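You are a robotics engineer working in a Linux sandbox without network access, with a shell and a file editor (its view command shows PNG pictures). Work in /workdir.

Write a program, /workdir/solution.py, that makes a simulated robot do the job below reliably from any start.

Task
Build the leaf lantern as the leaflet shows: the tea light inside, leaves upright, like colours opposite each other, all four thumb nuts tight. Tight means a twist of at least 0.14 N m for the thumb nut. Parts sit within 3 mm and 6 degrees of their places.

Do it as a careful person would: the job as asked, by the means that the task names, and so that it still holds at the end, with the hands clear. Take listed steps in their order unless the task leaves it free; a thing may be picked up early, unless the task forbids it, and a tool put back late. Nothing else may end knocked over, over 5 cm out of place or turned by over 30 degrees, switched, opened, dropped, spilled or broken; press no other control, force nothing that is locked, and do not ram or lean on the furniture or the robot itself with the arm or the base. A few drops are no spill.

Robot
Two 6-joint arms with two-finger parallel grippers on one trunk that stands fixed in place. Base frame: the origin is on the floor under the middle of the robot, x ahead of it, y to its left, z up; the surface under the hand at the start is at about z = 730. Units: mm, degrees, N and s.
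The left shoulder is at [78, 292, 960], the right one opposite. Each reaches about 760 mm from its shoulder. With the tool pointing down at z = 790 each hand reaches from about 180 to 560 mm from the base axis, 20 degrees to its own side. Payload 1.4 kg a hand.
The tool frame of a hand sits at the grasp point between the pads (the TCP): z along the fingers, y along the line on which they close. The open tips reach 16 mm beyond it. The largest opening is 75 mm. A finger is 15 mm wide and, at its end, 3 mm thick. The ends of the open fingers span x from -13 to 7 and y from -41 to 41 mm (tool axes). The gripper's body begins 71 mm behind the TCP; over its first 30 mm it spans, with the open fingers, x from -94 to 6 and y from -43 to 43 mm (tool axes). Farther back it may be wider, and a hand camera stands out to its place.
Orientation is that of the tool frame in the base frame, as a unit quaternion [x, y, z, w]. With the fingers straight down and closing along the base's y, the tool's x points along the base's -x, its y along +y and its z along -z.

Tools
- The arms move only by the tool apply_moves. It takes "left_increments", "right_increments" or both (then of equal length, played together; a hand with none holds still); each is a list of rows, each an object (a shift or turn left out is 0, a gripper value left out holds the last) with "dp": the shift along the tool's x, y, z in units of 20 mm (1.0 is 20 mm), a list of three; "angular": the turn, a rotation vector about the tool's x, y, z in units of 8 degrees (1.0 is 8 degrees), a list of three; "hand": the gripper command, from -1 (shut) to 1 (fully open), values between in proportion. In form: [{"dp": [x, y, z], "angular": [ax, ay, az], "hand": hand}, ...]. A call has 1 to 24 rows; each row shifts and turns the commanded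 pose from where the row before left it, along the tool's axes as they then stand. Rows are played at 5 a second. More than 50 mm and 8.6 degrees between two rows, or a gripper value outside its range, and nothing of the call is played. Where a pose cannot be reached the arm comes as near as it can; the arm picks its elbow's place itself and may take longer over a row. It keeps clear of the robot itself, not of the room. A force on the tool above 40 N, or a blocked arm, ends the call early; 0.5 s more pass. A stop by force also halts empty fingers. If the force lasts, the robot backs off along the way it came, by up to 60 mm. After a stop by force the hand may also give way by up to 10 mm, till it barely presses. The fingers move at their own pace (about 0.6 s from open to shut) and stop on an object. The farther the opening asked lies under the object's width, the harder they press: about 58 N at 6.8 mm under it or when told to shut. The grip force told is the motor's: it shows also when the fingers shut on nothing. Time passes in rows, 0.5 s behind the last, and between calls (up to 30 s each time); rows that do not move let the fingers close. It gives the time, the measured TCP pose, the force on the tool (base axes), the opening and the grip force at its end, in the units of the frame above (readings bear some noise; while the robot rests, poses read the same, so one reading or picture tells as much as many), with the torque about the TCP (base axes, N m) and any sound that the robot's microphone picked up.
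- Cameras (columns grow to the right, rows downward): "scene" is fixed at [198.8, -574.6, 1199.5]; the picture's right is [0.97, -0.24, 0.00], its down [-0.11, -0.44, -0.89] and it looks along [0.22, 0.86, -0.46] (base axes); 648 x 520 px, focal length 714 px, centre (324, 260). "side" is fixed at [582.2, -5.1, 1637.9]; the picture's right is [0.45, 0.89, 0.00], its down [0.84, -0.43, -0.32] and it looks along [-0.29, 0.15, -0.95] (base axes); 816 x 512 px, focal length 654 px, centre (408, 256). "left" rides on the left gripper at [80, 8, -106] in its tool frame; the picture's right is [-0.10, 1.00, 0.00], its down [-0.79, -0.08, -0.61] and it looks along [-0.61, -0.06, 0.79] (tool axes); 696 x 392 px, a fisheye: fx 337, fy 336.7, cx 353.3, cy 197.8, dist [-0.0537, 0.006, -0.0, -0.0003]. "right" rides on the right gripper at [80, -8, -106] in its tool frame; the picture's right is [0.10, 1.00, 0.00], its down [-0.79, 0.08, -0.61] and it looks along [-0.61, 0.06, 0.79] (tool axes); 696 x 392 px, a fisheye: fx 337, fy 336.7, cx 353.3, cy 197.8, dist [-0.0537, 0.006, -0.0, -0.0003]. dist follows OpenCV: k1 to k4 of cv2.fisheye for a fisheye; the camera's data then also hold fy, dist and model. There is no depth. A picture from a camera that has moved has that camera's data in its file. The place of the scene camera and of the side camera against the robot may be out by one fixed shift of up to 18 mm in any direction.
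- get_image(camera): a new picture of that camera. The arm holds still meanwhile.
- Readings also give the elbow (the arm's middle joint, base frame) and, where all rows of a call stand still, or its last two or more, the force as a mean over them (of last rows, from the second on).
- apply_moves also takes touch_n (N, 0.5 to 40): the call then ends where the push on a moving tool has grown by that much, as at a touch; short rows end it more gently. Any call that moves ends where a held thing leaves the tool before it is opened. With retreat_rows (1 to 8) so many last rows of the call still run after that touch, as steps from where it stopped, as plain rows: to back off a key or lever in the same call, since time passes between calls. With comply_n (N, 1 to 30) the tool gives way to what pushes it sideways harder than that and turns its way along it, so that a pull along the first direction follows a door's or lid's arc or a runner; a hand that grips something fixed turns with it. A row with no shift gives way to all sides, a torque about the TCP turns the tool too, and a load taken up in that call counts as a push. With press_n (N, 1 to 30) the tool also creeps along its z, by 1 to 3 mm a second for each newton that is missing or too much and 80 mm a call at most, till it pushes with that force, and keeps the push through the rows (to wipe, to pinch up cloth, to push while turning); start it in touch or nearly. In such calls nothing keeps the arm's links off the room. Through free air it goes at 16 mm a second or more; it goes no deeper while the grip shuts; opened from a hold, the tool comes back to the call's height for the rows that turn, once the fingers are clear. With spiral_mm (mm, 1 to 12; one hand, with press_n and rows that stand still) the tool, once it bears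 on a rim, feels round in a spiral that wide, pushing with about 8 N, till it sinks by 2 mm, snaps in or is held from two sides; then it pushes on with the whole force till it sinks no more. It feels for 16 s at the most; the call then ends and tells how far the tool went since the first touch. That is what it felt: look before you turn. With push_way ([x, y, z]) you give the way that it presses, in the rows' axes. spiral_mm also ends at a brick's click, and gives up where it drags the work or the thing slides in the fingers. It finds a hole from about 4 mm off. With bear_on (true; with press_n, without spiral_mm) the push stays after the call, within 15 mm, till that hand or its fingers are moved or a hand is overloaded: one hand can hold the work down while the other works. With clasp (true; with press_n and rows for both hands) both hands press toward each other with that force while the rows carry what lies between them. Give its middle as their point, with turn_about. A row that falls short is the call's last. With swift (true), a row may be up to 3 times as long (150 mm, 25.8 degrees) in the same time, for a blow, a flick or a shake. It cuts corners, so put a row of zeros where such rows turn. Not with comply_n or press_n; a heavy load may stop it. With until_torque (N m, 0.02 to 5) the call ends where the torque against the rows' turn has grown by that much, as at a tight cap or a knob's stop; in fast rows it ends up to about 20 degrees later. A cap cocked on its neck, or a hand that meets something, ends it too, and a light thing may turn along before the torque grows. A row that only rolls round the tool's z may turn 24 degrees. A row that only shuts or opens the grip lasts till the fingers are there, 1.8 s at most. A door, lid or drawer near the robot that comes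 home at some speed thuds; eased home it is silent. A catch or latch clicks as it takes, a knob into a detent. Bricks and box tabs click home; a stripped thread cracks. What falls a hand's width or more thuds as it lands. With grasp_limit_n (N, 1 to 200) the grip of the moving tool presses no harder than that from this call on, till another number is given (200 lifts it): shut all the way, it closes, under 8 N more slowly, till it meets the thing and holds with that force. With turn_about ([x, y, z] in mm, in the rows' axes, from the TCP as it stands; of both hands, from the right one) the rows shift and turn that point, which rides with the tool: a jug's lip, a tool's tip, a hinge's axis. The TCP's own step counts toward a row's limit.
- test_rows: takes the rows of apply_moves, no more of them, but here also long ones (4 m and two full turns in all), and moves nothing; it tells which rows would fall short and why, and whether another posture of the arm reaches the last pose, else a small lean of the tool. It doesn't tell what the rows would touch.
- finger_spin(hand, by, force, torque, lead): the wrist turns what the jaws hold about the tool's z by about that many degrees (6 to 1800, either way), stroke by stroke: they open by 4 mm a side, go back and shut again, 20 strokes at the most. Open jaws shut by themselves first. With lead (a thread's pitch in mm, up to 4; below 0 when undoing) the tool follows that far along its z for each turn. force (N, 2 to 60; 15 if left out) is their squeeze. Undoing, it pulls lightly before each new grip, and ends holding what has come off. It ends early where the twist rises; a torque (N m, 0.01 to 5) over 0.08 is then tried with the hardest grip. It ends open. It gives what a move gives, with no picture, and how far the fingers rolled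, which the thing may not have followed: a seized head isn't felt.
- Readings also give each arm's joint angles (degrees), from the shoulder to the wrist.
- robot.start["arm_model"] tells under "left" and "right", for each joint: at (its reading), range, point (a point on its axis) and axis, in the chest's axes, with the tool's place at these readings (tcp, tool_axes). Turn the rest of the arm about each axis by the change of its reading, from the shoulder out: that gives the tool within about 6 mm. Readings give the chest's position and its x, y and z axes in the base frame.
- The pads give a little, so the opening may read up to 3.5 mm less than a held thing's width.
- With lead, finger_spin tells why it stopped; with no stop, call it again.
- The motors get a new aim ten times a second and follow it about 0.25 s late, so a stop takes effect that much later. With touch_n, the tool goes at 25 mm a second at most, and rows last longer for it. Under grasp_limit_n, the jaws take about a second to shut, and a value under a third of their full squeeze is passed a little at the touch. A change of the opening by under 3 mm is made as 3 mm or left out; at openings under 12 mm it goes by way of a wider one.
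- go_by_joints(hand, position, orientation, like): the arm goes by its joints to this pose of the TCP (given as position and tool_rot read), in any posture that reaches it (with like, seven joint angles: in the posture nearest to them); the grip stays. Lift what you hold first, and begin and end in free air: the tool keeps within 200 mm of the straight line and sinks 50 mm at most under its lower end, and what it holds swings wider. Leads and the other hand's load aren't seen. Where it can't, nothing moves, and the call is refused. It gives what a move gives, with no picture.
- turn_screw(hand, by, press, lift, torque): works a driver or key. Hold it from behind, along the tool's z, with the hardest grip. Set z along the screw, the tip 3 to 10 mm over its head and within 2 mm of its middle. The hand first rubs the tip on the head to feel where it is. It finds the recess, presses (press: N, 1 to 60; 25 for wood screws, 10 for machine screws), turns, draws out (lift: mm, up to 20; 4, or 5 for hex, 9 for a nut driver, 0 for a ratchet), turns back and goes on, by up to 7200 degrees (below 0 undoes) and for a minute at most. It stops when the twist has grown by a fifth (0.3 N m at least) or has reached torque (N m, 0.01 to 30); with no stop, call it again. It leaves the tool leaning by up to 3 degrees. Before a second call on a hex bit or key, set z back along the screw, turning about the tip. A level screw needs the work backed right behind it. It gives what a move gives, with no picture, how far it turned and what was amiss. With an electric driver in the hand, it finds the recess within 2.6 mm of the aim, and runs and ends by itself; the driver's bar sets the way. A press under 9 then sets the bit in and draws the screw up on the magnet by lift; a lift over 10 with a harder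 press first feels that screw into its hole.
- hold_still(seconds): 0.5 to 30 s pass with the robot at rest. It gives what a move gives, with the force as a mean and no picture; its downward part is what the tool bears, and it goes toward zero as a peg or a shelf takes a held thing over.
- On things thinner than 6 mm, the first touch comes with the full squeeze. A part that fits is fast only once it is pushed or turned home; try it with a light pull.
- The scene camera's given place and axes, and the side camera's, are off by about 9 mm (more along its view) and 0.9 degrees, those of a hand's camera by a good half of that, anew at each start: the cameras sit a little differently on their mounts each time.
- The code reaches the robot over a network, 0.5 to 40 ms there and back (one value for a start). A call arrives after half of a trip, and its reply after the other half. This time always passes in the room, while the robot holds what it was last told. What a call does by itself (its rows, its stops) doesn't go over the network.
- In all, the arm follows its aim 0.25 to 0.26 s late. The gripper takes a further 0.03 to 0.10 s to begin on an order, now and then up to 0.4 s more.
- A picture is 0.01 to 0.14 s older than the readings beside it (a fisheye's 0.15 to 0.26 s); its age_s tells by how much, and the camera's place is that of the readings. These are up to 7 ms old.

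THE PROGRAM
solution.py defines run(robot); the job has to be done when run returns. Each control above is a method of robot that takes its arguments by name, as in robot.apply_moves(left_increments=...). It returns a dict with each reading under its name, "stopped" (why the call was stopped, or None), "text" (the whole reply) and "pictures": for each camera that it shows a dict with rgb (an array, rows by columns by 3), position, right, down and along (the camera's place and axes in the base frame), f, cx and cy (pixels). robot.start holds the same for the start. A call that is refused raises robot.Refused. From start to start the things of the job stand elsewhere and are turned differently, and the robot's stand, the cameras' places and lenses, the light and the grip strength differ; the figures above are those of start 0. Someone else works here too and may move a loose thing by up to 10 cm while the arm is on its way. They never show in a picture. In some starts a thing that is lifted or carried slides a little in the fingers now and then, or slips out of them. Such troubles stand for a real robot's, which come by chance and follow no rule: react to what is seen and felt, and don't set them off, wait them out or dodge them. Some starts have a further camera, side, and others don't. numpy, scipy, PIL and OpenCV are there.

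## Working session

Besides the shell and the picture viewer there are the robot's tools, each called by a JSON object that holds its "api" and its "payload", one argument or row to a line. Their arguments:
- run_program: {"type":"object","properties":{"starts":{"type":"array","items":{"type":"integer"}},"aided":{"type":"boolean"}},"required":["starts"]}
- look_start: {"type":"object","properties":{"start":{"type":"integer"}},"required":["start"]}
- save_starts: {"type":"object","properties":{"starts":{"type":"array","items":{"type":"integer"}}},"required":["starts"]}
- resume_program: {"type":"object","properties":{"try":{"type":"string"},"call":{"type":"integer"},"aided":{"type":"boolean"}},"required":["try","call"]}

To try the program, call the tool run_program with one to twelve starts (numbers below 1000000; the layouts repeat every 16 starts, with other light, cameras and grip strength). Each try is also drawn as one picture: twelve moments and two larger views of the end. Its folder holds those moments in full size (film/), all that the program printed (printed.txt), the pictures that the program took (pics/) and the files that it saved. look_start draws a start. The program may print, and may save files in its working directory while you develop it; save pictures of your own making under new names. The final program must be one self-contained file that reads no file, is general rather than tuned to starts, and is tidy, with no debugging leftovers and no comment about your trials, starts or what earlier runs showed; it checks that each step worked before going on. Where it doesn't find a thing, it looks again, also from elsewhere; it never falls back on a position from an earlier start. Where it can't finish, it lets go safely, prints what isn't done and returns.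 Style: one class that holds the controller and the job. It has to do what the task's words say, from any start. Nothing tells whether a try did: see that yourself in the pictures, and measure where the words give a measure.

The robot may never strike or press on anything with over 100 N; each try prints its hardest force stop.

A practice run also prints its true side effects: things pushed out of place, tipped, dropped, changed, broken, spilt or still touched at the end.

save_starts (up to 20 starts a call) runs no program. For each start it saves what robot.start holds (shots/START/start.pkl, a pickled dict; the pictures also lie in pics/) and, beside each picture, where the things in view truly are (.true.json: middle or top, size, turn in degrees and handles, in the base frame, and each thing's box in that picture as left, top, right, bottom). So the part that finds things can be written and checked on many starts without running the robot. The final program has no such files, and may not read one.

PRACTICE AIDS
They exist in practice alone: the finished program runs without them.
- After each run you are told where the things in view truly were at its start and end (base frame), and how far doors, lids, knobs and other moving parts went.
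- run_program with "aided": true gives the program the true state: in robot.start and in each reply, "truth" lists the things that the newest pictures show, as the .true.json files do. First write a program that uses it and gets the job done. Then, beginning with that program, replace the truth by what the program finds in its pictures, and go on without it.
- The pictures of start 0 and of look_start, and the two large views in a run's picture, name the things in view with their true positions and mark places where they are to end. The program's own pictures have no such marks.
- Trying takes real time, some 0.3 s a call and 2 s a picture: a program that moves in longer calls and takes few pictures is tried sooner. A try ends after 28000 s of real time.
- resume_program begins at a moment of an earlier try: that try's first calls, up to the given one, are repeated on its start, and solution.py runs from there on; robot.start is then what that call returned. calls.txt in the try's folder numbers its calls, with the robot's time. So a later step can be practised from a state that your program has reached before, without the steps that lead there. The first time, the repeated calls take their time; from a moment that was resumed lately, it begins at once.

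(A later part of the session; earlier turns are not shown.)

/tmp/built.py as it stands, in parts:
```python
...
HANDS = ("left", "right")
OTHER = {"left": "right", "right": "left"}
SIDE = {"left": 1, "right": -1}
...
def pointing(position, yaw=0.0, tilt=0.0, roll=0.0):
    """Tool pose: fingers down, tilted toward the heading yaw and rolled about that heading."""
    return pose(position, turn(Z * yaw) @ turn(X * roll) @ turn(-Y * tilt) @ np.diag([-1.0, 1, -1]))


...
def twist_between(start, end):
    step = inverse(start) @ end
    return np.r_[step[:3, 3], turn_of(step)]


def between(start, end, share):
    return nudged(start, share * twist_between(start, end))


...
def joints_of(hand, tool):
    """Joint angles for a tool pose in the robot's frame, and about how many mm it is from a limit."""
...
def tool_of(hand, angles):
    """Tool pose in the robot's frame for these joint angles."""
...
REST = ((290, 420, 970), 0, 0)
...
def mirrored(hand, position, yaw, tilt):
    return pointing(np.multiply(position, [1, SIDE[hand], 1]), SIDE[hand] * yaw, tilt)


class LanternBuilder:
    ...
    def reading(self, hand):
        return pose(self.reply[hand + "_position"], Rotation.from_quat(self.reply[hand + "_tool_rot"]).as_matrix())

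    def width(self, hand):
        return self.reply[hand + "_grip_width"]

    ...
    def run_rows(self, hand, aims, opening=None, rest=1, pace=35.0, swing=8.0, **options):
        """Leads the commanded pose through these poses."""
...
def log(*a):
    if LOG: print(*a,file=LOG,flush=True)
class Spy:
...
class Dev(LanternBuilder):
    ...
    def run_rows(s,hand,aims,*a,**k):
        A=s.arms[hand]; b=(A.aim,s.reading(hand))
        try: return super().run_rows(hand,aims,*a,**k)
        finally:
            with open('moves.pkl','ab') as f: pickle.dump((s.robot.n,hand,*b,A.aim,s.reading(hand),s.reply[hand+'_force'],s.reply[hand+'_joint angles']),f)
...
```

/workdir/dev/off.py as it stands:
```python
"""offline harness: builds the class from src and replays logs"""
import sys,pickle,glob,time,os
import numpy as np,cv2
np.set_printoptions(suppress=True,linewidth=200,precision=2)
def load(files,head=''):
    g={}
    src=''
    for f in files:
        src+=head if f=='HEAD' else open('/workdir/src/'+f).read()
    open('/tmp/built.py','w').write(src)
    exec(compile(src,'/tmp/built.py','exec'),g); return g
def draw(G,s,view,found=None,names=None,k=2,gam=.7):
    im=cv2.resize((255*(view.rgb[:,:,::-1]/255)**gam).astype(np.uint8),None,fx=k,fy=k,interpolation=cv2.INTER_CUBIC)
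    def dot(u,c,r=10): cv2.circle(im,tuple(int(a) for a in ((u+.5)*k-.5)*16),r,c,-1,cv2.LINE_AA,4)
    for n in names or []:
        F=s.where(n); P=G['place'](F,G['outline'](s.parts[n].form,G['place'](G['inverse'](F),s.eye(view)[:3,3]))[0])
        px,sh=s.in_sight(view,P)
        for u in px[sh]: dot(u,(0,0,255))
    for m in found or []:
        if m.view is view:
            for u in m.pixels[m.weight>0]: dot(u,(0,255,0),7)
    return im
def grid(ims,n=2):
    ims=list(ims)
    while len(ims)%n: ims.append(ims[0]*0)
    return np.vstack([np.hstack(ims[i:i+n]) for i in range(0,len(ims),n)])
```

```bash
cd /workdir; cat src/i_nuts* src/j_job* src/z_run*; cat dev/devmix.py dev/mk.sh dev/x8.py
```

```text
    # ------------------------------------------------------------------------ turning the nuts

    def rod_axis(self, name, height=None):
        """A frame on the rod that bears the nut, square with the base, at the nut's foot or at that height."""
        x, y, z = self.parts[name].local[:3, 3]
        return self.where("base") @ pose([50 * np.sign(x), 50 * np.sign(y), height or max(z, NUT_DOWN + 1.5)])

    def round_rod(self, hand, name, grip, first, last, step):
        """Aims that take the hand round the nut from the first yaw to the last."""
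        yaws = np.linspace(first, last, int(abs(last - first) / step) + 2)
        return [self.reading_for(hand, self.rod_axis(name) @ upright([0, 0, 0], yaw) @ grip) for yaw in yaws]

    def stroke(self, hand, name, grip, first, last, press):
        """Turns the gripped nut, with the command press mm too low so that the lantern stays put, and notes the twist."""
        aims = self.round_rod(hand, name, grip, first, last, 12)
        self.run_rows(hand, [shifted(aim, -press * Z) for aim in aims], rest=2, swing=12.4, swift=True)
        self.parts[name].local = shifted(self.parts[name].local, PITCH * (last - first) / 360 * Z)
        self.twists[name].append(self.reply[hand + "_torque"][2])

    def felt(self, name):
        """The nut's last twists, beyond what is read while it runs free."""
        return np.array(self.twists[name][-5:]) - np.median(self.twists[name])

    def take_nut(self, hand, name, grip, yaw):
        """Closes the fingers on a nut that is on its rod."""
        for near in (6, np.inf):
            self.watch(hand, name, (8, 4, 2))
            goal = self.rod_axis(name) @ upright([0, 0, 0], yaw) @ grip
            if length(twist_between(goal, self.where(hand))[:3]) < near:
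                break
            self.correct(hand, goal, pace=12)
        self.steer(hand, goal, 1.2)
        self.close_on(hand, name)

    def leave_nut(self, hand, name, grip, yaw):
        """Takes the push and the twist off the nut, and opens the fingers."""
        self.go(hand, self.rod_axis(name) @ upright([0, 0, 0], yaw + 2) @ grip, rest=0)
        self.set_opening(hand, self.parts[name].kind.release)

    def start_nut(self, hand, name, seat):
        """Gives the nut that has just been set on its rod a first turn, and leaves it there."""
        part, grip, yaw = self.parts[name], inverse(self.parts[name].local), yaw_of(seat.frame)
        part.parent, part.local, part.slack, self.arms[hand].load = "base", seat.frame, ON_ROD, None
        self.stroke(hand, name, grip, yaw, yaw - seat.sweep, 3)
        self.leave_nut(hand, name, grip, yaw - seat.sweep)
        self.watch(hand, name)
        self.back_off(hand)

    def wind_up(self, hand, name, grip, yaw, last, twist):
        """Turns on in small steps, feeling after each. Returns the yaw that is reached, and whether the nut has that twist."""
        while yaw > last:
            step = 15 if self.felt(name)[-1] < 0.07 else 7
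            self.stroke(hand, name, grip, yaw, yaw - step, 11)
            yaw, felt = yaw - step, self.felt(name)
            if felt[-1] > twist and felt[-2] > 0.09 or felt.min() > 0.16:
                return yaw, True
        return yaw, False

    def tighten(self, name, twist):
        """Runs a nut down its rod, stroke by stroke, until it takes this twist."""
        part, (hand, grip, first, last) = self.parts[name], self.plan_stroke(name)
        self.make_room(hand, [self.rod_axis(name) @ upright([0, 0, 0], yaw) @ grip for yaw in np.linspace(first, last, 7)])
        self.travel(hand, self.rod_axis(name) @ upright(25 * Z, first) @ grip, part.kind.release)
        self.arms[OTHER[hand]].watching = False
        for _ in range(int(10 * 360 / (first - last)) + 3):
            self.take_nut(hand, name, grip, first)
            free_run = 360 * (part.local[2, 3] - NUT_DOWN) / PITCH - 40
            if free_run > 130 and self.felt(name)[-1] < 0.12:
                yaw, done = max(last, first - free_run), False
                self.stroke(hand, name, grip, first, yaw, 5)
            else:
                yaw, done = self.wind_up(hand, name, grip, first, last, twist)
            self.leave_nut(hand, name, grip, yaw)
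            if done:
                self.back_off(hand)
                self.watch(hand, name)
                return
            self.run_rows(hand, self.round_rod(hand, name, grip, yaw, first, 16), swing=17, swift=True)
        raise self.Trouble("the thumb nut does not come tight")

    # ------------------------------------------------------------------------ the job

    def attempt(self, step, *arguments):
        """Does a step; after any trouble, frees the hands from the work and begins the step anew."""
        for tries in range(1, TRIES + 1):
            try:
                if tries > 1:
                    self.recover()
                return step(*arguments)
            except self.Trouble:
                if tries == TRIES:
                    raise

    def recover(self):
        for hand, arm in self.arms.items():
            if not arm.load and self.width(hand) < arm.release - 3:
                self.set_opening(hand, arm.release)
            if arm.load != "base":
                self.back_off(hand)
                arm.aim = self.reading(hand)

    def waiting(self, names):
        """Those of the parts that are not yet built in."""
        return [name for name in names if name not in self.family("base")]

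    def install(self, names, seat):
        """Builds one of these parts in at the seat, unless one is there. Returns its name."""
        for name in names:
            if name in self.family("base") and length(self.offset(name, seat)[:2]) < 10:
                return name
        hand, name = self.fetch(self.waiting(names), seat)
        seat = self.insert(hand, name, seat)
        if name in NUTS:
            self.start_nut(hand, name, seat)
        else:
            self.let_go(hand, name, seat)
        return name

    def fasten(self, seat, twist):
        self.tighten(self.install(NUTS, seat), twist)

    def clear_site(self):
        """Moves what lies in the way of the base, or would be too close beside the lantern to be taken."""
        for name in list(self.missing):
            self.search(name)
        moving = length(self.site - self.where("base")).max() > 15
        for name in [arm.load for arm in self.arms.values() if arm.load]:
            self.set_aside(name)
        for name in self.loose():
            if moving and self.in_lane([name], self.site) or self.ease(name, self.where(name), self.surroundings(name, self.site)) > 14:
                self.set_aside(name)

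    def bring_to(self, site):
        error = twist_between(site, self.where("base"))
        if self.parts["base"].parent or length(error[:2]) > 2 or abs(error[5]) > 3:
            self.shift_base(site)

    def build(self):
        """The steps of the leaflet. Yields the name of each before it is done."""
        yield "the tea light"
        self.survey()
        self.site = self.choose_site()
        if "light" in self.parts and self.plan("light", LIGHT_SEAT, 15).hand:
            self.attempt(self.install, ["light"], LIGHT_SEAT)
        self.attempt(self.clear_site)
        self.attempt(self.bring_to, self.site)
        self.attempt(self.install, ["light"], LIGHT_SEAT)
        yield "the posts"
        for place_for_post in POST_SEATS:
            self.attempt(self.install, POSTS, place_for_post)
        yield "the panes"
        first = self.attempt(self.install, PANES, PANE_SEATS[0])
        alike = [name for name in PANES if (name in self.red) == (first in self.red)]
        for place_for_pane in PANE_SEATS[1:3]:
            self.attempt(self.install, [name for name in PANES if name not in alike], place_for_pane)
        self.attempt(self.install, alike, PANE_SEATS[3])
        yield "the roof"
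        self.attempt(self.install, ["roof"], ROOF_PLACE)
        yield "the thumb nuts"
        for twist in (SNUG, TIGHT):
            for place_for_nut in NUT_SEATS:
                self.attempt(self.fasten, place_for_nut, twist)
        yield "the dome"
        self.parts["base"].kind = KINDS["lantern"]
        self.attempt(self.bring_to, pose(MAT))
        self.attempt(self.install, ["dome"], DOME_SEAT)

    def stand_down(self):
        """Puts down what the hands hold, and takes them clear of the work."""
        for hand, arm in self.arms.items():
            if arm.load == "base":
                self.let_go(hand, "base", seat(pose(), parent=None))
            elif arm.load:
                self.set_aside(arm.load)
        for hand in HANDS:
            self.park(hand)

    def work(self):
        begun = []
        try:
            for step in self.build():
                begun.append(step)
            print("The lantern is built.")
        except (self.Trouble, self.robot.Refused) as trouble:
            print(f"The lantern is not finished: {begun[-1]} and all after that are not done, because {trouble}.")
        with suppress(self.Trouble, self.robot.Refused):
            if "base" in self.parts:
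                self.attempt(self.stand_down)


def run(robot):
    LanternBuilder(robot).work()


# ======== dev only
import pickle, time
np.set_printoptions(suppress=True,linewidth=220,precision=2)
LOG=open('log.txt','a') if __name__!='off' else None
def log(*a):
    if LOG: print(*a,file=LOG,flush=True)
class Spy:
    def __init__(s,robot): s._r=robot; s.n=0; s.start=robot.start; s.Refused=robot.Refused; s.truth=robot.start.get('truth')
    def __getattr__(s,k):
        f=getattr(s._r,k)
        def g(**kw):
            r=f(**kw); s.n+=1
            if r.get('truth'): s.truth=r['truth']
            if k!='get_image':
                h='left' if ('left_increments' in kw or kw.get('hand')=='left') else 'right'
                o={a:b for a,b in kw.items() if 'increments' not in a}
                log(f'  #{s.n}',k,h,len(kw.get(h+'_increments',[])),o,'t',r.get('clock'),'w',r.get(h+'_grip_width'),'F',r.get(h+'_force'),'T',r.get(h+'_torque'),(r.get('stopped') or '')[:260],{a:b for a,b in r.items() if a not in s.start and 'mean' not in a and 'allow' not in a and a!='truth' and 'stopped' not in a } or '')
            return r
        return g
class Dev(LanternBuilder):
    def state(s):
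        def pk(parts): return {n:dict({k:v for k,v in vars(p).items() if k not in('form','kind')},kind=next((k for k in KINDS if KINDS[k] is p.kind),None)) for n,p in parts.items()}
        return dict(parts=pk(s.parts),missing=pk(s.missing),arms=s.arms,reply={k:v for k,v in s.reply.items() if k not in('pictures','text','truth')},
                    rest={k:v for k,v in vars(s).items() if k not in('parts','arms','reply','robot','missing')})
    def restore(s,st):
        forms=dict(boar=board_shape,room=room_shape,plat=platform_shape)
        s.arms=st['arms']; s.reply=st['reply']; vars(s).update(st['rest'])
        def un(parts):
            out={}
            for n,p in parts.items():
                if n=='z': continue
                k=KINDS.get(p.get('kind') or n.rstrip('0123'))
                out[n]=SimpleNamespace(**dict(p,kind=k),form=gripper_shape(s.arms[n].opening) if n in HANDS else k.form if k else forms[n[:4]]())
            return out
        s.parts=un(st['parts']); s.missing=un(st.get('missing',{}))
    def keep(s,tag,**kw):
        with open('states.pkl','ab') as f: pickle.dump(dict(tag=tag,n=s.robot.n,state=s.state(),**kw),f)
    def run_rows(s,hand,aims,*a,**k):
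        A=s.arms[hand]; b=(A.aim,s.reading(hand))
        try: return super().run_rows(hand,aims,*a,**k)
        finally:
            with open('moves.pkl','ab') as f: pickle.dump((s.robot.n,hand,*b,A.aim,s.reading(hand),s.reply[hand+'_force'],s.reply[hand+'_joint angles']),f)
    def snap(s,hand):
        v=super().snap(hand); v.n=s.robot.n; return v
    def study(s,views,names,reaches=(6,3,2),slack=None):
        if LOG: s.keep('study',views=[(v.hand,v.n,{k:x for k,x in v.lens.items() if k!='rgb'},getattr(v,'eye',None),None if v.hand else np.packbits(v.inside)) for v in views],names=names,reaches=reaches,slack=slack)
        b={n:s.parts[n].local for n in s.parts}
        f=super().study(views,names,reaches,slack)
        log('   look',[(v.hand,v.n) for v in views],'board %.2f'%s.parts['board'].support,*[f'{v.hand} {twist_between(b[v.hand],s.parts[v.hand].local)}' for v in views if v.hand],
            *['| %s %.2f/%d %s'%(n,s.parts[n].support,s.parts[n].marks,twist_between(b[n],s.parts[n].local)) for n in names if s.parts[n].marks>5])
        return f
    def resume(s,run,n):
        f=open(f'/workdir/runs/{run}/states.pkl','rb')
        while True:
            d=pickle.load(f)
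            if d['tag']=='mark' and d['n']==n: break
        s.restore(d['state']); s.robot.n=n
        s.note(s.robot.start)
    def mark(s,t=''):
        s.keep('mark'); log('== MARK',s.robot.n,t,'t=%.0f'%s.reply['clock']); print(t,s.robot.n,end='; ')
    def attempt(s,step,*a):
        def g(*a):
            try: return step(*a)
            except s.Trouble as e: log('!! TROUBLE',s.robot.n,e); print('[!%d %s]'%(s.robot.n,str(e)[:70]),end=' '); raise
        r=super().attempt(g,*a); s.mark(r if isinstance(r,str) else getattr(step,'__name__','')[:5]); return r
    def stroke(s,hand,name,*a):
        super().stroke(hand,name,*a); log('   stroke',name,a[1:],'felt',s.felt(name),'left %.2f'%(s.parts[name].local[2,3]-NUT_DOWN))
    def survey(s):
        super().survey(); log('missing',list(s.missing),'red',s.red,*[f'{n} {brief(s.where(n))};' for n in s.parts]); s.mark('survey')

def brief(a):
    if isinstance(a,np.ndarray) and a.shape==(4,4): return f'<{a[:3,3]} z{a[:3,2]} yaw {yaw_of(a):.0f}>'
    if isinstance(a,SimpleNamespace) and hasattr(a,'cost'): return '{'+' '.join(f'{k}={brief(v)}' for k,v in vars(a).items())+'}'
    if isinstance(a,(list,tuple)): return '['+' '.join(brief(x) for x in a[:6])+']'
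    if isinstance(a,SimpleNamespace) and hasattr(a,'entry'): return 'seat'+brief(a.frame)
    if callable(a) or isinstance(a,SimpleNamespace): return '.'
    if isinstance(a,float): return '%.2f'%a
    return str(a)[:80]
def trace(name,pre=True,post=False):
    f=getattr(LanternBuilder,name,None)
    if f is None: return
    def g(s,*a,**k):
        if pre: log('>>',name,*map(brief,a),*[f'{x}={brief(y)}' for x,y in k.items()])
        t=time.time(); r=f(s,*a,**k)
        if post: log('<<',name,*([] if pre else [x for x in a if isinstance(x,str)]),brief(r),'%.1fs'%(time.time()-t))
        return r
    g.__name__=name; setattr(Dev,name,g)
for n in 'pick insert let_go line_up lose install search shift_base set_aside fetch tighten start_nut recover clear_site travel back_off bar'.split(): trace(n)
for n in 'plan offset lookout locate choose_site plan_aside plan_stroke regain follow_board'.split(): trace(n,False,True)
def guarded(fn):
    def run(robot):
        s=Dev(Spy(robot)); t=time.time()
        try: fn(s)
        except Exception as e:
            import traceback; log(traceback.format_exc()); print('EXC',s.robot.n,repr(e)[:200])
        print('%.0f s real, %.0f cpu'%(time.time()-t,time.process_time()))
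    return run
#!/bin/sh
# usage: mk.sh [dev experiment file]   (no argument: clean build)
cd /workdir
if [ -n "$1" ]; then cat $(ls src/[a-y]*.py | sort) dev/devmix.py "$@" > solution.py; else cat $(ls src/*.py | sort) > solution.py; fi
python -m py_compile solution.py

@guarded
def run(s):
    s.work()
```

```bash
cd /workdir; sed -n 132,192p src/b1_kit.py; sed -n 1,22p src/b2_arm.py; ls dev; cat dev/dry.py; cat dev/lg.sh dev/l2.sh dev/nl.sh dev/ed.py
```

```text
def centred(tool, square):
    """The same for a grip as it was seen, with the part's axis midway between the pads and, if it is square, a face flat on them."""
    pads = tool @ pose(PAD)
    across = unit(pads[:3, 1] * [1, 1, 0]).round(0 if square else 9)
    return pose(pads[:3, 3] - (pads[:3, 3] @ across) * across, turn(np.degrees(np.cross(pads[:3, 1], across))) @ pads[:3, :3]) @ pose(-PAD)


def stance(top, height, symmetry, frame=np.eye(4)):
    """A way for a part to rest: the level outline that it then shows, at that height, and its frame."""
    edges = shape(top).edges
    return SimpleNamespace(edges=edges, height=height, frame=frame, radius=length(edges[:, :2]).max(),
                           yaws=list(np.arange(0, symmetry, 2.5)) or [0.0])


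def kind(form, title, width, opening, release, rise, lift, symmetry, grips, stances):
    """What the robot needs to know about a kind of part.

    width is what the jaws read on it, opening what they need to go round it and release to leave it; they come down to it from
    rise mm above; lift frees it from where it stands; it looks the same after a turn of symmetry degrees; grips are pairs of a
    cost and a tool pose in its frame."""
    return SimpleNamespace(form=form, skin=skin(form), title=title, width=width, opening=opening, release=release, rise=rise, lift=lift,
                           turns=[upright([0, 0, 0], yaw) for yaw in range(0, 360, symmetry)], grips=grips, stances=stances)


def seat(frame, entry=0.0, hover=25.0, parent="base", sweep=0):
    """A place for a part. From entry mm above, it is guided; it comes down from hover mm above; there it is turned by sweep degrees."""
    return SimpleNamespace(frame=frame, entry=entry, hover=hover, parent=parent, sweep=sweep)


TILTS = (0, 10, 20, 30, 40, -15, -30)
PLATE = rim(rectangle(66, 66), 0, step=CELL)
COLLAR_GRIPS = [(abs(t - 20) / 5, grip_above(ROOF_PLATE + 2.5, t, yaw)) for t in TILTS[:5] for yaw in range(0, 360, 15)]
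KINDS = {
    "base": kind(base_shape(), "base", 5, 24, 22, 55, 0, 360,
                 [(abs(t - 20) / 5, pose([*corner, 0]) @ grip(90, t, np.degrees(np.arctan2(*-corner[::-1])) + yaw))
                  for t in TILTS[:5] for corner in CORNERS for yaw in range(-75, 76, 25)], [stance(PLATE, BASE_TOP, 90)]),
    "lantern": kind(base_shape(), "lantern", 50.5, 70, 66, 35, 8, 360, [(cost, pose(ROOF_SEAT * Z) @ tool) for cost, tool in COLLAR_GRIPS],
                    [stance(PLATE, ROOF_SEAT + ROOF_PLATE, 90)]),
    "light": kind(light_shape(), "tea light", 35.5, 52, 41, 45, 45, 15, [(abs(t - 10) / 5, grip_above(5, t)) for t in (*TILTS, 25, 35)],
                  [stance(ring(18.3, 0, step=1), 16, 0)]),
    "post": kind(post_shape(), "post", 19.3, 35, 30, 48, 45, 90,
                 [(abs(t - 20) / 5 + (h - 70) / 5, grip(h, t)) for t in range(0, 51, 5) for h in (70, 84)],
                 [stance(rim(rectangle(10, 10), 0, step=1), POST_HEIGHT, 90)]),
    "pane": kind(pane_shape(), "pane", 2.1, 22, 14, 32, 36, 180,
                 [(abs(t - 15) / 5, grip(86, t)) for t in range(0, 51, 5)]
                 + [(abs(t - 15) / 5 + 4 + abs(roll), grip(90, t, 0, roll)) for t in (5, 15, 25) for roll in range(-19, 20, 2)], []),
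    "roof": kind(roof_shape(), "roof", 50.5, 70, 64, 45, 45, 90, [entry for k, entry in enumerate(COLLAR_GRIPS) if k % 24 < 6],
                 [stance(PLATE, ROOF_PLATE, 90)]),
    "nut": kind(nut_shape(), "thumb nut", 20, 35, 32, 45, 45, 15, [(abs(t - 10) / 5, grip_above(NUT_GRIP, t)) for t in TILTS],
                [stance(ring(10.8, 0, step=1), NUT_HEIGHT, 0)]),
    "dome": kind(dome_shape(), "dome", 11, 28, 24, 45, 45, 15, [(abs(t - 15) / 5, grip_above(24, t)) for t in TILTS],
                 [stance(ring(29, 0, step=1), DOME_PLUG + 1, 0)]),
}
POSTS, PANES, NUTS = ([f"{name}{k}" for k in range(4)] for name in ("post", "pane", "nut"))
LIGHT_SEAT = seat(pose(12 * Z), 3, 120)
POST_SEATS = [seat(pose([*CORNERS[k], SEAT]), ROD_TIP - SEAT, 125) for k in (1, 2, 0, 3)]
PANE_SEATS = [seat(upright([x, y, SEAT], 90 * (y == 0)), POST_HEIGHT, 110) for x, y in ((50, 0), (0, 50), (0, -50), (-50, 0))]
NUT_SEATS = [seat(pose([*CORNERS[k], ROD_TIP - NUT_LEAD_IN]), NUT_LEAD_IN, 18, sweep=60) for k in (1, 3, 2, 0)]
RACK_SLOTS = [seat(upright([-5 + 45 * k, -235, 0], 90), 21, 32, None) for k in range(4)]
ROOF_PLACE = seat(pose(ROOF_SEAT * Z), ROD_TIP - ROOF_SEAT, 25)
DOME_SEAT = seat(pose((ROOF_SEAT + ROOF_HEIGHT - DOME_PLUG) * Z), DOME_PLUG, 22)


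# ---------------------------------------------------------------------------- the arms

SHOULDER = np.array([60.1, 300.0, 959.9])
SHOULDER_OFFSET, UPPER_ARM, FOREARM, WRIST_LINK, ELBOW_BEND = 20.0, 264.0, 252.2, 74.0, 13.76
WRIST = np.array([-44.0, 0.0, -166.3])      # in the tool frame
JOINT_LOW, JOINT_HIGH = np.array([-140, -85, 5, -85, 8, -108]), np.array([140, 112, 170, 86, 172, 108])
HAND_BALLS = np.array([[x, side * y, z, radius] for side in (-1, 1) for x, y, z, radius in (
    (0, 35, 0, 22), (-15, 42, -40, 32), (-60, 42, -55, 30), (-15, 22, -85, 38), (-70, 22, -85, 38), (-44, 0, -130, 45), (30, 0, -120, 20), (82, 6, -108, 32))])


def joints_of(hand, tool):
    """Joint angles for a tool pose in the robot's frame, and about how many mm it is from a limit."""
    wrist = place(tool, WRIST) - SHOULDER * [1, SIDE[hand], 1]
    heading = np.degrees(np.arctan2(wrist[1], wrist[0]))
    axes = turn(-Z * heading) @ tool[:3, :3]
    pitch = np.arctan2(-axes[2, 2], axes[0, 2])
    out = np.hypot(*wrist[:2]) - SHOULDER_OFFSET - WRIST_LINK * np.cos(pitch)
    up = wrist[2] + WRIST_LINK * np.sin(pitch)
    span = np.hypot(out, up)
    elbow = np.arccos(np.clip((span ** 2 - UPPER_ARM ** 2 - FOREARM ** 2) / (2 * UPPER_ARM * FOREARM), -1, 1))
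aik.py
arm.pkl
ba0.py
ba1.py
ba2.py
bp.py
crop.py
devmix.py
dry.py
ed.py
edge0.py
feas.py
fing.py
fing2.py
ik_part.py
l2.sh
lg.sh
lib0.py
mk.sh
mont.py
nl.sh
off.py
p1.py
p2.py
reach.py
reach2.py
rp.py
show1.py
sv.py
t1.py
t2.py
t3.py
t4.py
t5.py
tune.py
vis0.py
x1.py
x2.py
x3.py
x4.py
x5.py
x6.py
x7.py
x8.py
xlib.py
"""kinematic dry run of the planners: dry.py layout..."""
from rp import *
import json
class Fake:
    def __init__(s,start): s.start=start; s.n=0
def truth_of(L):
    T={}
    for f in glob.glob(f'/workdir/shots/{L}/pics/*.true.json'):
        d=json.load(open(f))
        for t in (d if isinstance(d,list) else d['things']): T[(t['name'],tuple(t['centre']))]=t
    return list(T.values())
class Dry(Dev):
    def keep(s,*a,**k): pass
    def mark(s,t=''): pass
    def survey(s): pass
    def run_rows(s,hand,aims,opening=None,**k):
        A=s.arms[hand]; r=dict(s.reply)
        for a in aims:
            m=joints_of(hand,a)[1]
            if m<0: print('   REACH',hand,'%.0f'%m,brief(a))
        if aims: A.aim=aims[-1]; r[hand+'_position']=A.aim[:3,3]; r[hand+'_tool_rot']=Rotation.from_matrix(A.aim[:3,:3]).as_quat()
        if opening is not None: r[hand+'_grip_width']=opening
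        r[hand+'_torque']=[0,0,.3 if 'swing' in k and k['swing']==12.4 and len(aims)<4 else 0]
        s.note(r)
    def felt(s,name): return np.array([.3]*5)
    def close_on(s,hand,name,*a): s.set_opening(hand,s.parts[name].kind.width)
    def watch(s,hand,name,*a,**k):
        if name in NUTS and s.parts[name].parent=='base': s.parts[name].local=pose([*s.parts[name].local[:2,3],NUT_DOWN])
        return True
    def pick(s,hand,name,grip):
        s.out.append(f"{name}:{hand[0]}{lean_of(grip@np.diag([-1,1,-1,1])):.0f}"+(f"r{np.degrees(grip[2,1]):.0f}" if abs(grip[2,1])>.01 else '')); super().pick(hand,name,grip)
    def set_aside(s,*a): s.out.append('ASIDE'); super().set_aside(*a)
    def lookout(s,*a):
        r=super().lookout(*a)
        if r is None: s.out.append('(blind)')
        return r
    def plan_stroke(s,n):
        r=super().plan_stroke(n); s.out.append(f"[{r[0][0]}{r[2]-r[3]:.0f}]"); return r
    def choose_site(s):
        r=super().choose_site(); s.out.append(f"site{place(inverse(s.where('platform')),r[:3,3])[:2].round()} board{r[:2,3].round()}"); return r
    def attempt(s,step,*a):
        try: return step(*a)
        except s.Trouble as e: s.out.append('TROUBLE '+str(e)); raise
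def make(L):
    st=pickle.load(open(f'/workdir/shots/{L}/start.pkl','rb')); s=Dry(Fake(st)); s.out=[]; tr=truth_of(L)
    o=np.array([*{0:(350,122),7:(350,122),1:(450,-28),2:(450,-28),3:(400,22),4:(400,-28),13:(400,-28),5:(500,22),6:(350,-28),8:(450,22),9:(400,72),10:(450,122),11:(500,-78),12:(500,-28),15:(500,-28),14:(350,22)}[int(L)%16],739.])
    for h in HANDS:
        s.arms[h].mount=inverse(s.reading(h))@camera_pose(st['pictures'][h]); s.run_rows(h,[mirrored(h,*REST)],75)
    s.lay_out(pose(o)); k=0; s.red={'pane0','pane3'}
    for t in tr:
        p=np.r_[(t['centre']-o)[:2],0]; n={'battery tea light':'light','lantern dome':'dome','lantern roof':'roof','thumb nut':f'nut{k}'}.get(t['name'])
        k+=t['name']=='thumb nut'
        if n: s.parts[n]=s.missing.pop(n); s.parts[n].local=upright(p,t['yaw']); s.parts[n].slack=FLAT
    for n in list(s.missing):
        s.out.append('guess '+n); s.parts[n]=s.missing.pop(n); s.parts[n].local=upright([-110,-130+40*len(s.missing),0]); s.parts[n].slack=FLAT
    return s,o
if __name__=='__main__':
    for L in sys.argv[1:]:
        s,o=make(L); t=time.time()
        try: list(s.build())
        except s.Trouble: pass
        print(L,o[:2],'%.0fs'%(time.time()-t),*s.out,flush=True)
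#!/bin/sh
# lg.sh RUN FROM TO : compact log between call numbers
awk -v a=$2 -v b=$3 '/^  #/{n=substr($1,2)+0} n>=a&&n<=b' /workdir/runs/$1/log.txt | sed -E 's/apply_moves //; s/ \{\} / /; s/\[ +/[/g; s/ +/ /g; s/-?0\. /0 /g; s/-?0\.\]/0]/g; s/ T \[[^]]*\]//' | cut -c1-${4:-230}
#!/bin/sh
# l2.sh RUN FROM TO NAME : log with only that part and the base
sh /workdir/dev/lg.sh $1 $2 $3 1500 | grep -v -E '^<< plan |line_up' | python -c "
import sys,re
for l in sys.stdin:
    l=l.rstrip()
    if ' look ' in l:
        p=l.split('| '); m=re.findall(r\"'(\w)\w*', (\d+)\",p[0]); l=' L'+','.join(a+b for a,b in m)+' '+re.search(r'board \S+',p[0]).group(0)[6:]+' '+' '.join(q.strip() for q in p[1:] if q.split()[0] in '$4'.split(','))
    l=re.sub(r' t \S+','',l); l=re.sub(r\"\{'stops so far[^}]*\}\",'',l)
    print(l[:${5:-170}])
"
#!/bin/sh
# compact nut log: nl.sh RUN FROM TO
sh /workdir/dev/lg.sh $1 $2 $3 1500 | python -c "
import sys,re
out=[];last=''
for l in sys.stdin:
    if l.startswith(' #'): last=l
    elif ' stroke ' in l:
        m=re.search(r'\((.*)\) felt \[(.*)\] left (\S+)',l); a=[float(x) for x in re.findall(r'-?\d+\.?\d*',m.group(1).replace('float64',''))]
        F=eval(re.search(r'F (\[[^]]*\])',last).group(1))
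        out.append('%s%.0f:%s(%.0f,%.0f)'%('\n'+last.split()[0]+' L'+m.group(3)+' w'+re.search(r' w (\S+)',last).group(1)+' ' if new else '',a[0]-a[1],m.group(2).split()[-1].replace('0.','.'),(F[0]**2+F[1]**2)**.5,F[2])); new=False
    elif ' look ' in l:
        new=True; m=re.search(r'\| base (\S+) \[([^]]*)\]',l)
        if m:
            v=[float(x) for x in m.group(2).split()]
            if max(abs(v[0]),abs(v[1]),abs(v[5]))>1 or float(m.group(1).split('/')[0])<.6: out.append('[base %s %.0f %.0f %.0fdeg]'%(m.group(1),v[0],v[1],v[5]))
    elif re.search('MARK|TROUB|plan_stroke|regain.*True',l): out.append('\n'+l.strip()[:110]); new=True
print(*out)
"
def sub(f,a,b,n=1):
    f='/workdir/'+(f if '/' in f else 'src/'+f); s=open(f).read(); assert s.count(a)>=1,(f,a); assert n==0 or s.count(a)==1,('many',f,a); open(f,'w').write(s.replace(a,b))
```

View /workdir/start0/pics/000_scene.png

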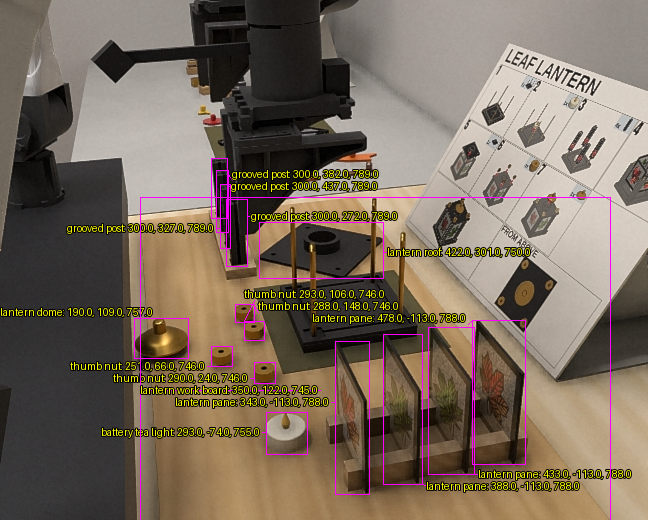

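```bash
cd /workdir; sh dev/nl.sh 021_start17 524 810 | cut -c1-260 | head -50; cat dev/rp.py | head -60
```

```text
#548 L5.73 w20.6 60:0(1,6) 
<< plan_stroke nut0 [right <[0 0 20] z[0 0 -1.] yaw 180> 140.00 -30.00] 0.2s 
#559 L4.74 w20.6 170:-.02(2,10) 
#566 L4.32 w19.4 170:0(1,9) 
#573 L3.81 w19.4 170:-.01(3,9) 
#580 L3.33 w19.4 170:-.01(2,6) 
#588 L2.81 w19.4 170:-.01(3,11) [base 0.92/116 1 1 -2deg] 
#597 L2.32 w19.4 170:-.01(2,8) 
#604 L1.71 w19.4 170:.01(3,10) 
#611 L1.13 w19.4 170:0(4,10) 
#618 L0.62 w19.4 170:.02(3,12) 
#625 L0.12 w20.3 170:0(2,9) 
#632 L0.10 w19.4 15:.03(2,16) 15:.03(1,14) 15:.06(1,13) 15:.02(1,13) 15:-.02(4,17) 15:-.03(0,16) 15:-.01(2,18) 15:-.04(3,15) 15:-.04(1,16) 15:.01(2,18) 15:.02(2,14) 15:.01(1,16) [base 0.48/116 2 1 -2deg] 
#650 L-0.39 w19.7 15:-.01(2,16) 15:0(2,16) 15:-.01(0,14) 15:-.03(1,15) 15:-.01(0,16) 15:-.01(2,15) 15:-.01(4,17) 15:.01(3,18) 15:0(2,16) 15:.06(4,18) 15:.14(2,18) 7:.32(4,18) [base 0.08/12 1 -1 -0deg] 
<< regain base True 1.0s 
== MARK 665 faste t=692 [base 0.97/22 2 -1 0deg] [base 0.87/171 -2 2 -1deg] 
#692 L5.73 w20.6 60:0(1,0) 
<< plan_stroke nut2 [left <[-1.22 0 21.06] z[0.17 0 -0.98] yaw 180> 80.00 -90.00] 0.4s 
#703 L4.91 w19.4 170:-.03(1,6) [base 0.95/36 -1 0 1deg] 
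#710 L4.59 w20.3 170:0(2,4) 
#717 L4.20 w20.6 170:-.01(1,8) 
#723 L3.72 w20.6 170:-.01(2,7) 
#731 L3.29 w19.4 170:-.03(1,9) 
#738 L2.84 w19.7 170:.02(2,8) 
#745 L2.32 w20.6 170:.07(1,7) 
#752 L1.90 w20.6 170:-.02(1,9) 
#759 L1.39 w19.4 170:.01(3,7) 
#766 L0.94 w19.4 170:0(2,7) 
#773 L0.46 w20.3 170:.03(0,9) 
#781 L0.11 w20.9 139:0(1,12) 
#789 L0.09 w20.6 15:.01(1,21) 15:.02(2,18) 15:-.03(3,19) 15:.04(3,18) 15:-.01(3,18) 15:0(2,18) 15:.06(3,17) 15:.12(1,20) 7:.1(2,16) 7:-.02(3,15) 15:.12(1,14) 7:.26(2,13) 
== MARK 804 faste t=881 [base 1.00/69 -0 1 0deg]
"""replay looks: rp.py RUN OUT n[,zoom[,name]] ..."""
from off import *
import types
def build():
    src=''.join(open(f).read() for f in sorted(glob.glob('/workdir/src/[a-y]*.py')))+open('/workdir/dev/devmix.py').read()
    open('/tmp/built.py','w').write(src); g={'__name__':'off'}; exec(compile(src,'/tmp/built.py','exec'),g); return g
G=build(); globals().update({k:v for k,v in G.items() if k[0]!='_' and k not in('log',)})
def rundir(run): return f'/workdir/runs/{run}' if os.path.isdir(f'/workdir/runs/{run}') else sorted(glob.glob(f'/workdir/runs/{run}*'))[-1]
def entries(run):
    f=open(rundir(run)+'/states.pkl','rb')
    while True:
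        try: yield pickle.load(f)
        except (EOFError,pickle.UnpicklingError): return
def picfile(run,n):
    R=rundir(run); calls=[int(l.split()[0]) for l in open(R+'/calls.txt') if 'get_image' in l]
    pics=sorted([f for f in glob.glob(R+'/pics/*.png') if not os.path.basename(f).startswith('000_')],key=lambda f:int(os.path.basename(f).split('_')[0]))
    return dict(zip(calls[::-1],pics[::-1]))[n]
def revive(run,d):
    s=Dev.__new__(Dev); s.restore(d['state']); views=[]
    for h,n,lens,*x in d.get('views',[]):
        v=s.develop(h,dict(lens,rgb=cv2.imread(picfile(run,n))[:,:,::-1])); v.n=n; views.append(v)
        if not h: v.eye=x[0]; v.inside=np.unpackbits(x[1])[:v.inside.size].reshape(v.inside.shape)>0
    return s,views
def crop(s,v,found,names,k,centre=None,size=(700,440),gam=.6):
    im=draw(G,s,v,found,names,k,gam)
    if centre is None: return im
    u=(project(v.lens,place(inverse(s.eye(v)),centre))+.5)*k
    return cv2.getRectSubPix(im,size,(float(u[0]),float(u[1])))
if __name__=='__main__':
    run=sys.argv[1]; ims=[]; E={}
    for d in entries(run):
        for v in d.get('views',[]):
            if v[0]: E[v[1]]=d
    for a in sys.argv[3:]:
        a=a.split(','); n=min(k for k in E if k>=int(a[0])); d=E[n]; s,views=revive(run,d)
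        f=s.study(views,d['names'],d['reaches'],d['slack']); v=[v for v in views if v.n==n][0]
        k=float(a[1]) if len(a)>1 else 1
        c=place(s.where(a[2]),[0,0,float(a[3]) if len(a)>3 else 10]) if len(a)>2 else None
        im=crop(s,v,f if k>1.5 else None,[] if len(a)>4 else ['board']+d['names'],k,c)
        if c is None: im=cv2.resize(im,(700,440)) if k==1 else im
        cv2.putText(im,str(n),(5,25),0,.8,(0,0,255),2); ims.append(im)
    cv2.imwrite(sys.argv[2],grid(ims,2 if ims[0].shape[1]<800 else 1))
```

```bash
cd /workdir; grep -l test_rows dev/*.py; grep -h -o "out of reach.\{0,260\}" runs/021_*/log.txt | cut -c1-300 | head -20; cat dev/reach2.py | head -40
```

```text
dev/x5.py
out of reach, approached as far as the arm can': "row 13 (row 13: the arm can't take that pose from this posture; short by 30.0 mm and 1.0 degrees)"}
out of reach
out of reach
out of reach, approached as far as the arm can': "row 20 (row 20: the arm would meet the robot's body; short by 6.0 mm and 1.0 degrees)"}
out of reach
out of reach
out of reach, approached as far as the arm can': "row 24 (row 24: the arm would meet the robot's body; short by 19.0 mm and 4.0 degrees)"}
out of reach
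out of reach
out of reach, approached as far as the arm can': "row 3 (row 3: the arm would meet the robot's body; short by 4.0 mm and 2.0 degrees)"}
out of reach
out of reach
out of reach, approached as far as the arm can': "row 1 (row 1: the arm would meet the robot's body; short by 11.0 mm and 0.0 degrees)"}
out of reach
out of reach
out of reach, approached as far as the arm can': "row 4 (row 4: the arm would meet the robot's body; short by 10.0 mm and 3.0 degrees)"}
out of reach
out of reach
out of reach, approached as far as the arm can': "row 4 (row 4: the arm would meet the robot's body; short by 12.0 mm and 4.0 degrees)"}
out of reach
from aik import *
LAY=sorted({(350,122),(450,-28),(400,22),(400,-28),(500,22),(350,-28),(450,22),(400,72),(450,122),(500,-78),(500,-28),(350,22)})
TI=np.arange(-20,71,5)
def ok(h,pts,yaw,roll=0,m=8):
    out=[]
    for t in TI:
        R=tool([0,0,0],yaw,t,roll)[:3,:3]
        if all(slack(h,np.array(p,float),R)>m for p in pts): out.append(int(t))
    return f'{out[0]}..{out[-1]}' if out else '-'
for bx,by in LAY:
    cx,cy=bx+55,by; print('== layout',bx,by)
    for h in('left','right'):
        print(' ',h,'post rack', [ (y,[ok(h,[(bx-50,by+150+55*k,815),(bx-50,by+150+55*k,850)],y) for k in range(4)]) for y in (0,-90 if h=='left' else 90)])
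        print(' ',h,'rods nr,nl,fr,fl', [ (y,[ok(h,[(cx+a,cy+b,825),(cx+a,cy+b,945)],y) for a in(-50,50) for b in(-50,50)]) for y in (0,-90 if h=='left' else 90)])
    print('  pane rack',[(y,[ok('right',[(bx-7+45*k,by-235,828),(bx-7+45*k,by-235,860)],y,m=4) for k in range(4)]) for y in(90,-90)])
    for h in('left','right'):
        y=-90 if h=='left' else 90
        print(' ',h,'panes near,far',[ok(h,[(cx+a,cy,842),(cx+a,cy,945)],y,m=4) for a in(-50,50)],'right,left',[ok(h,[(cx,cy+a,842),(cx,cy+a,945)],0,m=4) for a in(-50,50)])
```

```bash
cd /workdir; cat dev/x5.py; ls runs | tr '\n' ' '
```

```text
def run(robot):
    s=Dev(Spy(robot)); rng=np.random.default_rng(0); out=[]
    for h in HANDS: s.run_rows(h,[pointing([350,SIDE[h]*200,900])],75)
    for i in range(150):
        h=HANDS[i%2]; sg=SIDE[h]; A=s.arms[h].aim
        y=rng.uniform(-110,110); t=rng.uniform(-15,45); py=sg*rng.uniform(-60,380); z=rng.choice([755,770,800,850])
        B=pointing([350,py,z],y,t); C=pointing([160,py,z],y,t)
        if joints_of(h,B)[1]<5: continue
        steps=[between(A,B,.5),B]+[between(B,C,(k+1)/19) for k in range(19)]
        tw=[twist_between(a,b) for a,b in zip([A]+steps,steps)]
        rows=[{"dp": (w[:3] / 20).round(6).tolist(), "angular": (w[3:] / 8).round(6).tolist()} for w in tw]
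        try: r=robot.test_rows(**{h+'_increments':rows})
        except robot.Refused as e: log('ref',e); continue
        out.append((h,y,t,py,z,steps,{k:v for k,v in r.items() if k!='pictures'}))
    pickle.dump(out,open('tr.pkl','wb')); print(out[0][-1])
002_start0 003_start0 004_start14 004_start3 004_start6 004_start9 005_start6 006_start6 007_start6 008_start14 009_start14 010_start11 011_start22 011_start30 011_start6 012_start30 012_start6 013_start30 013_start6 014_start30 014_start6 015_start30 016_start30 017_start30 018_start30 019_start101 019_start105 019_start106 019_start108 019_start96 019_start98 020_start1 020_start12 020_start4 020_start6 021_start12 021_start14 021_start17 021_start19 021_start21 021_start32 021_start38 021_start4 
```

```bash
cd /workdir; cat > dev/x9.py <<'E'

def run(robot):
    s=Dev(Spy(robot)); rng=np.random.default_rng(1); out=[]
    for h in HANDS: s.run_rows(h,[mirrored(h,*REST)],75)
    def probe(h,B,C,tag):
        A=s.arms[h].aim; a,b=joints_of(h,A)[0],joints_of(h,B)[0]
        steps=[tool_of(h,a+(b-a)*k/4) for k in (1,2,3)]+[B]+[between(B,C,(k+1)/20) for k in range(20)]
        tw=[twist_between(a,b) for a,b in zip([A]+steps,steps)]
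        rows=[{"dp": (w[:3] / 20).round(6).tolist(), "angular": (w[3:] / 8).round(6).tolist()} for w in tw]
        try: r=robot.test_rows(**{h+'_increments':rows})
        except robot.Refused as e: log('ref',e); return
        out.append((tag,h,steps,s.reading(OTHER[h]),s.width(h),s.width(OTHER[h]),{k:v for k,v in r.items() if k!='pictures'}))
    for op in (75,30):
      for h in HANDS: s.run_rows(h,[],op)
      n=0
      while n<130:
        h=HANDS[n%2]; sg=SIDE[h]
        y=rng.uniform(-180,180); t=rng.uniform(-30,45); py=sg*rng.uniform(-100,400); z=rng.choice([755,770,800,830,860,900,930])
        B=pointing([330,py,z],y,t); C=pointing([130,py,z],y,t)
        if joints_of(h,B)[1]<5 or joints_of(h,between(B,C,.6))[1]<5: continue
        probe(h,B,C,'body'); n+=1
    for k in range(8):
        o=HANDS[k%2]; h=OTHER[o]
        s.run_rows(h,[mirrored(h,*REST)],[30,0][k//4]); s.run_rows(o,[mirrored(o,*REST)])
        s.run_rows(o,[mirrored(o,(380,50,930),rng.uniform(-100,20),rng.uniform(10,45))],0)
        n=0
        while n<20:
            y=SIDE[h]*rng.uniform(-130,60); t=rng.uniform(0,30); x=rng.uniform(330,450)
            B=pointing([x,SIDE[h]*200,930],y,t); C=pointing([x,SIDE[h]*-0,930],y,t)
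            if joints_of(h,B)[1]<5 or joints_of(h,C)[1]<5: continue
            probe(h,B,C,'arm'); n+=1
    pickle.dump(out,open('tr.pkl','wb')); print(out[0][-1],out[-1][-1])
E
sh dev/mk.sh dev/x9.py
```

```text
(no output)
```

{"api": "run_program", "payload": {
  "starts": [12]
}}

```text
start 12: the program ran to its end; ended at 68 s after 450 calls; force stops 0; side effects: none; picture: runs/022_start12/film.png
truly, at the start (base frame, mm): battery tea light middle [315.0, -1.0, 752.0], turned -65.0 degrees; grooved post middle [450.0, 287.0, 789.0], turned -90.0 degrees; lantern pane middle [493.0, -263.0, 788.0], turned -90.0 degrees; grooved post middle [450.0, 232.0, 789.0], turned -90.0 degrees; lantern pane middle [583.0, -263.0, 788.0], turned -90.0 degrees; grooved post middle [450.0, 177.0, 789.0], turned -90.0 degrees; lantern pane middle [628.0, -263.0, 788.0], turned -90.0 degrees; grooved post middle [450.0, 122.0, 789.0], turned -90.0 degrees; lantern pane middle [538.0, -263.0, 788.0], turned -90.0 degrees; lantern roof middle [633.0, 274.0, 749.0], turned 91.0 degrees; lantern dome middle [370.0, -250.0, 757.0], turned 64.0 degrees; thumb nut middle [397.0, -30.0, 746.0], turned -91.0 degrees; thumb nut middle [437.0, 9.0, 746.0], turned -136.0 degrees; thumb nut middle [455.0, 52.0, 747.0], turned -15.0 degrees; thumb nut middle [470.0, -133.0, 746.0], turned 7.0 degrees; leaf pane middle [496.0, 458.0, 739.0], turned 0.0 degrees
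truly, at the end (base frame, mm): battery tea light middle [315.0, -1.0, 752.0], turned -65.0 degrees; grooved post middle [450.0, 287.0, 789.0], turned -90.0 degrees; lantern pane middle [493.0, -263.0, 788.0], turned -90.0 degrees; grooved post middle [450.0, 232.0, 789.0], turned -90.0 degrees; lantern pane middle [583.0, -263.0, 788.0], turned -90.0 degrees; grooved post middle [450.0, 177.0, 789.0], turned -90.0 degrees; lantern pane middle [628.0, -263.0, 788.0], turned -90.0 degrees; grooved post middle [450.0, 122.0, 789.0], turned -90.0 degrees; lantern pane middle [538.0, -263.0, 788.0], turned -90.0 degrees; lantern roof middle [633.0, 274.0, 749.0], turned 91.0 degrees; lantern dome middle [370.0, -250.0, 757.0], turned 64.0 degrees; thumb nut middle [397.0, -30.0, 746.0], turned -91.0 degrees; thumb nut middle [437.0, 9.0, 746.0], turned -136.0 degrees; thumb nut middle [455.0, 52.0, 747.0], turned -15.0 degrees; thumb nut middle [470.0, -133.0, 746.0], turned 7.0 degrees; lantern work board middle [500.0, -28.0, 745.0], turned -90.0 degrees
{'stopped': None, 'text': "left hand would fall short: row 24 (row 24: the arm would meet the robot's body; short by 5.0 mm and 0.0 degrees; no clear posture reaches the last pose from here; it does with the tool turned by [-1.0, 15.0, 0.0] degrees about the base axes)", 'left hand would fall short': "row 24 (row 24: the arm would meet the robot's body; short by 5.0 mm and 0.0 degrees; no clear posture reaches the last pose from here; it does with the tool turned by [-1.0, 15.0, 0.0] degrees about the base axes)"} {'stopped': None, 'text': 'left hand would fall short: row 15, 16, 17, 18, 19, 20, 21, 22, 23, 24 (row 15: the arm would meet the other arm; short by 8.0 mm and 0.0 degrees; no clear posture reaches the last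 pose from here; it does with the tool turned by [-22.0, -21.0, 0.0] degrees about the base axes)', 'left hand would fall short': 'row 15, 16, 17, 18, 19, 20, 21, 22, 23, 24 (row 15: the arm would meet the other arm; short by 8.0 mm and 0.0 degrees; no clear posture reaches the last pose from here; it does with the tool turned by [-22.0, -21.0, 0.0] degrees about the base axes)'}
```

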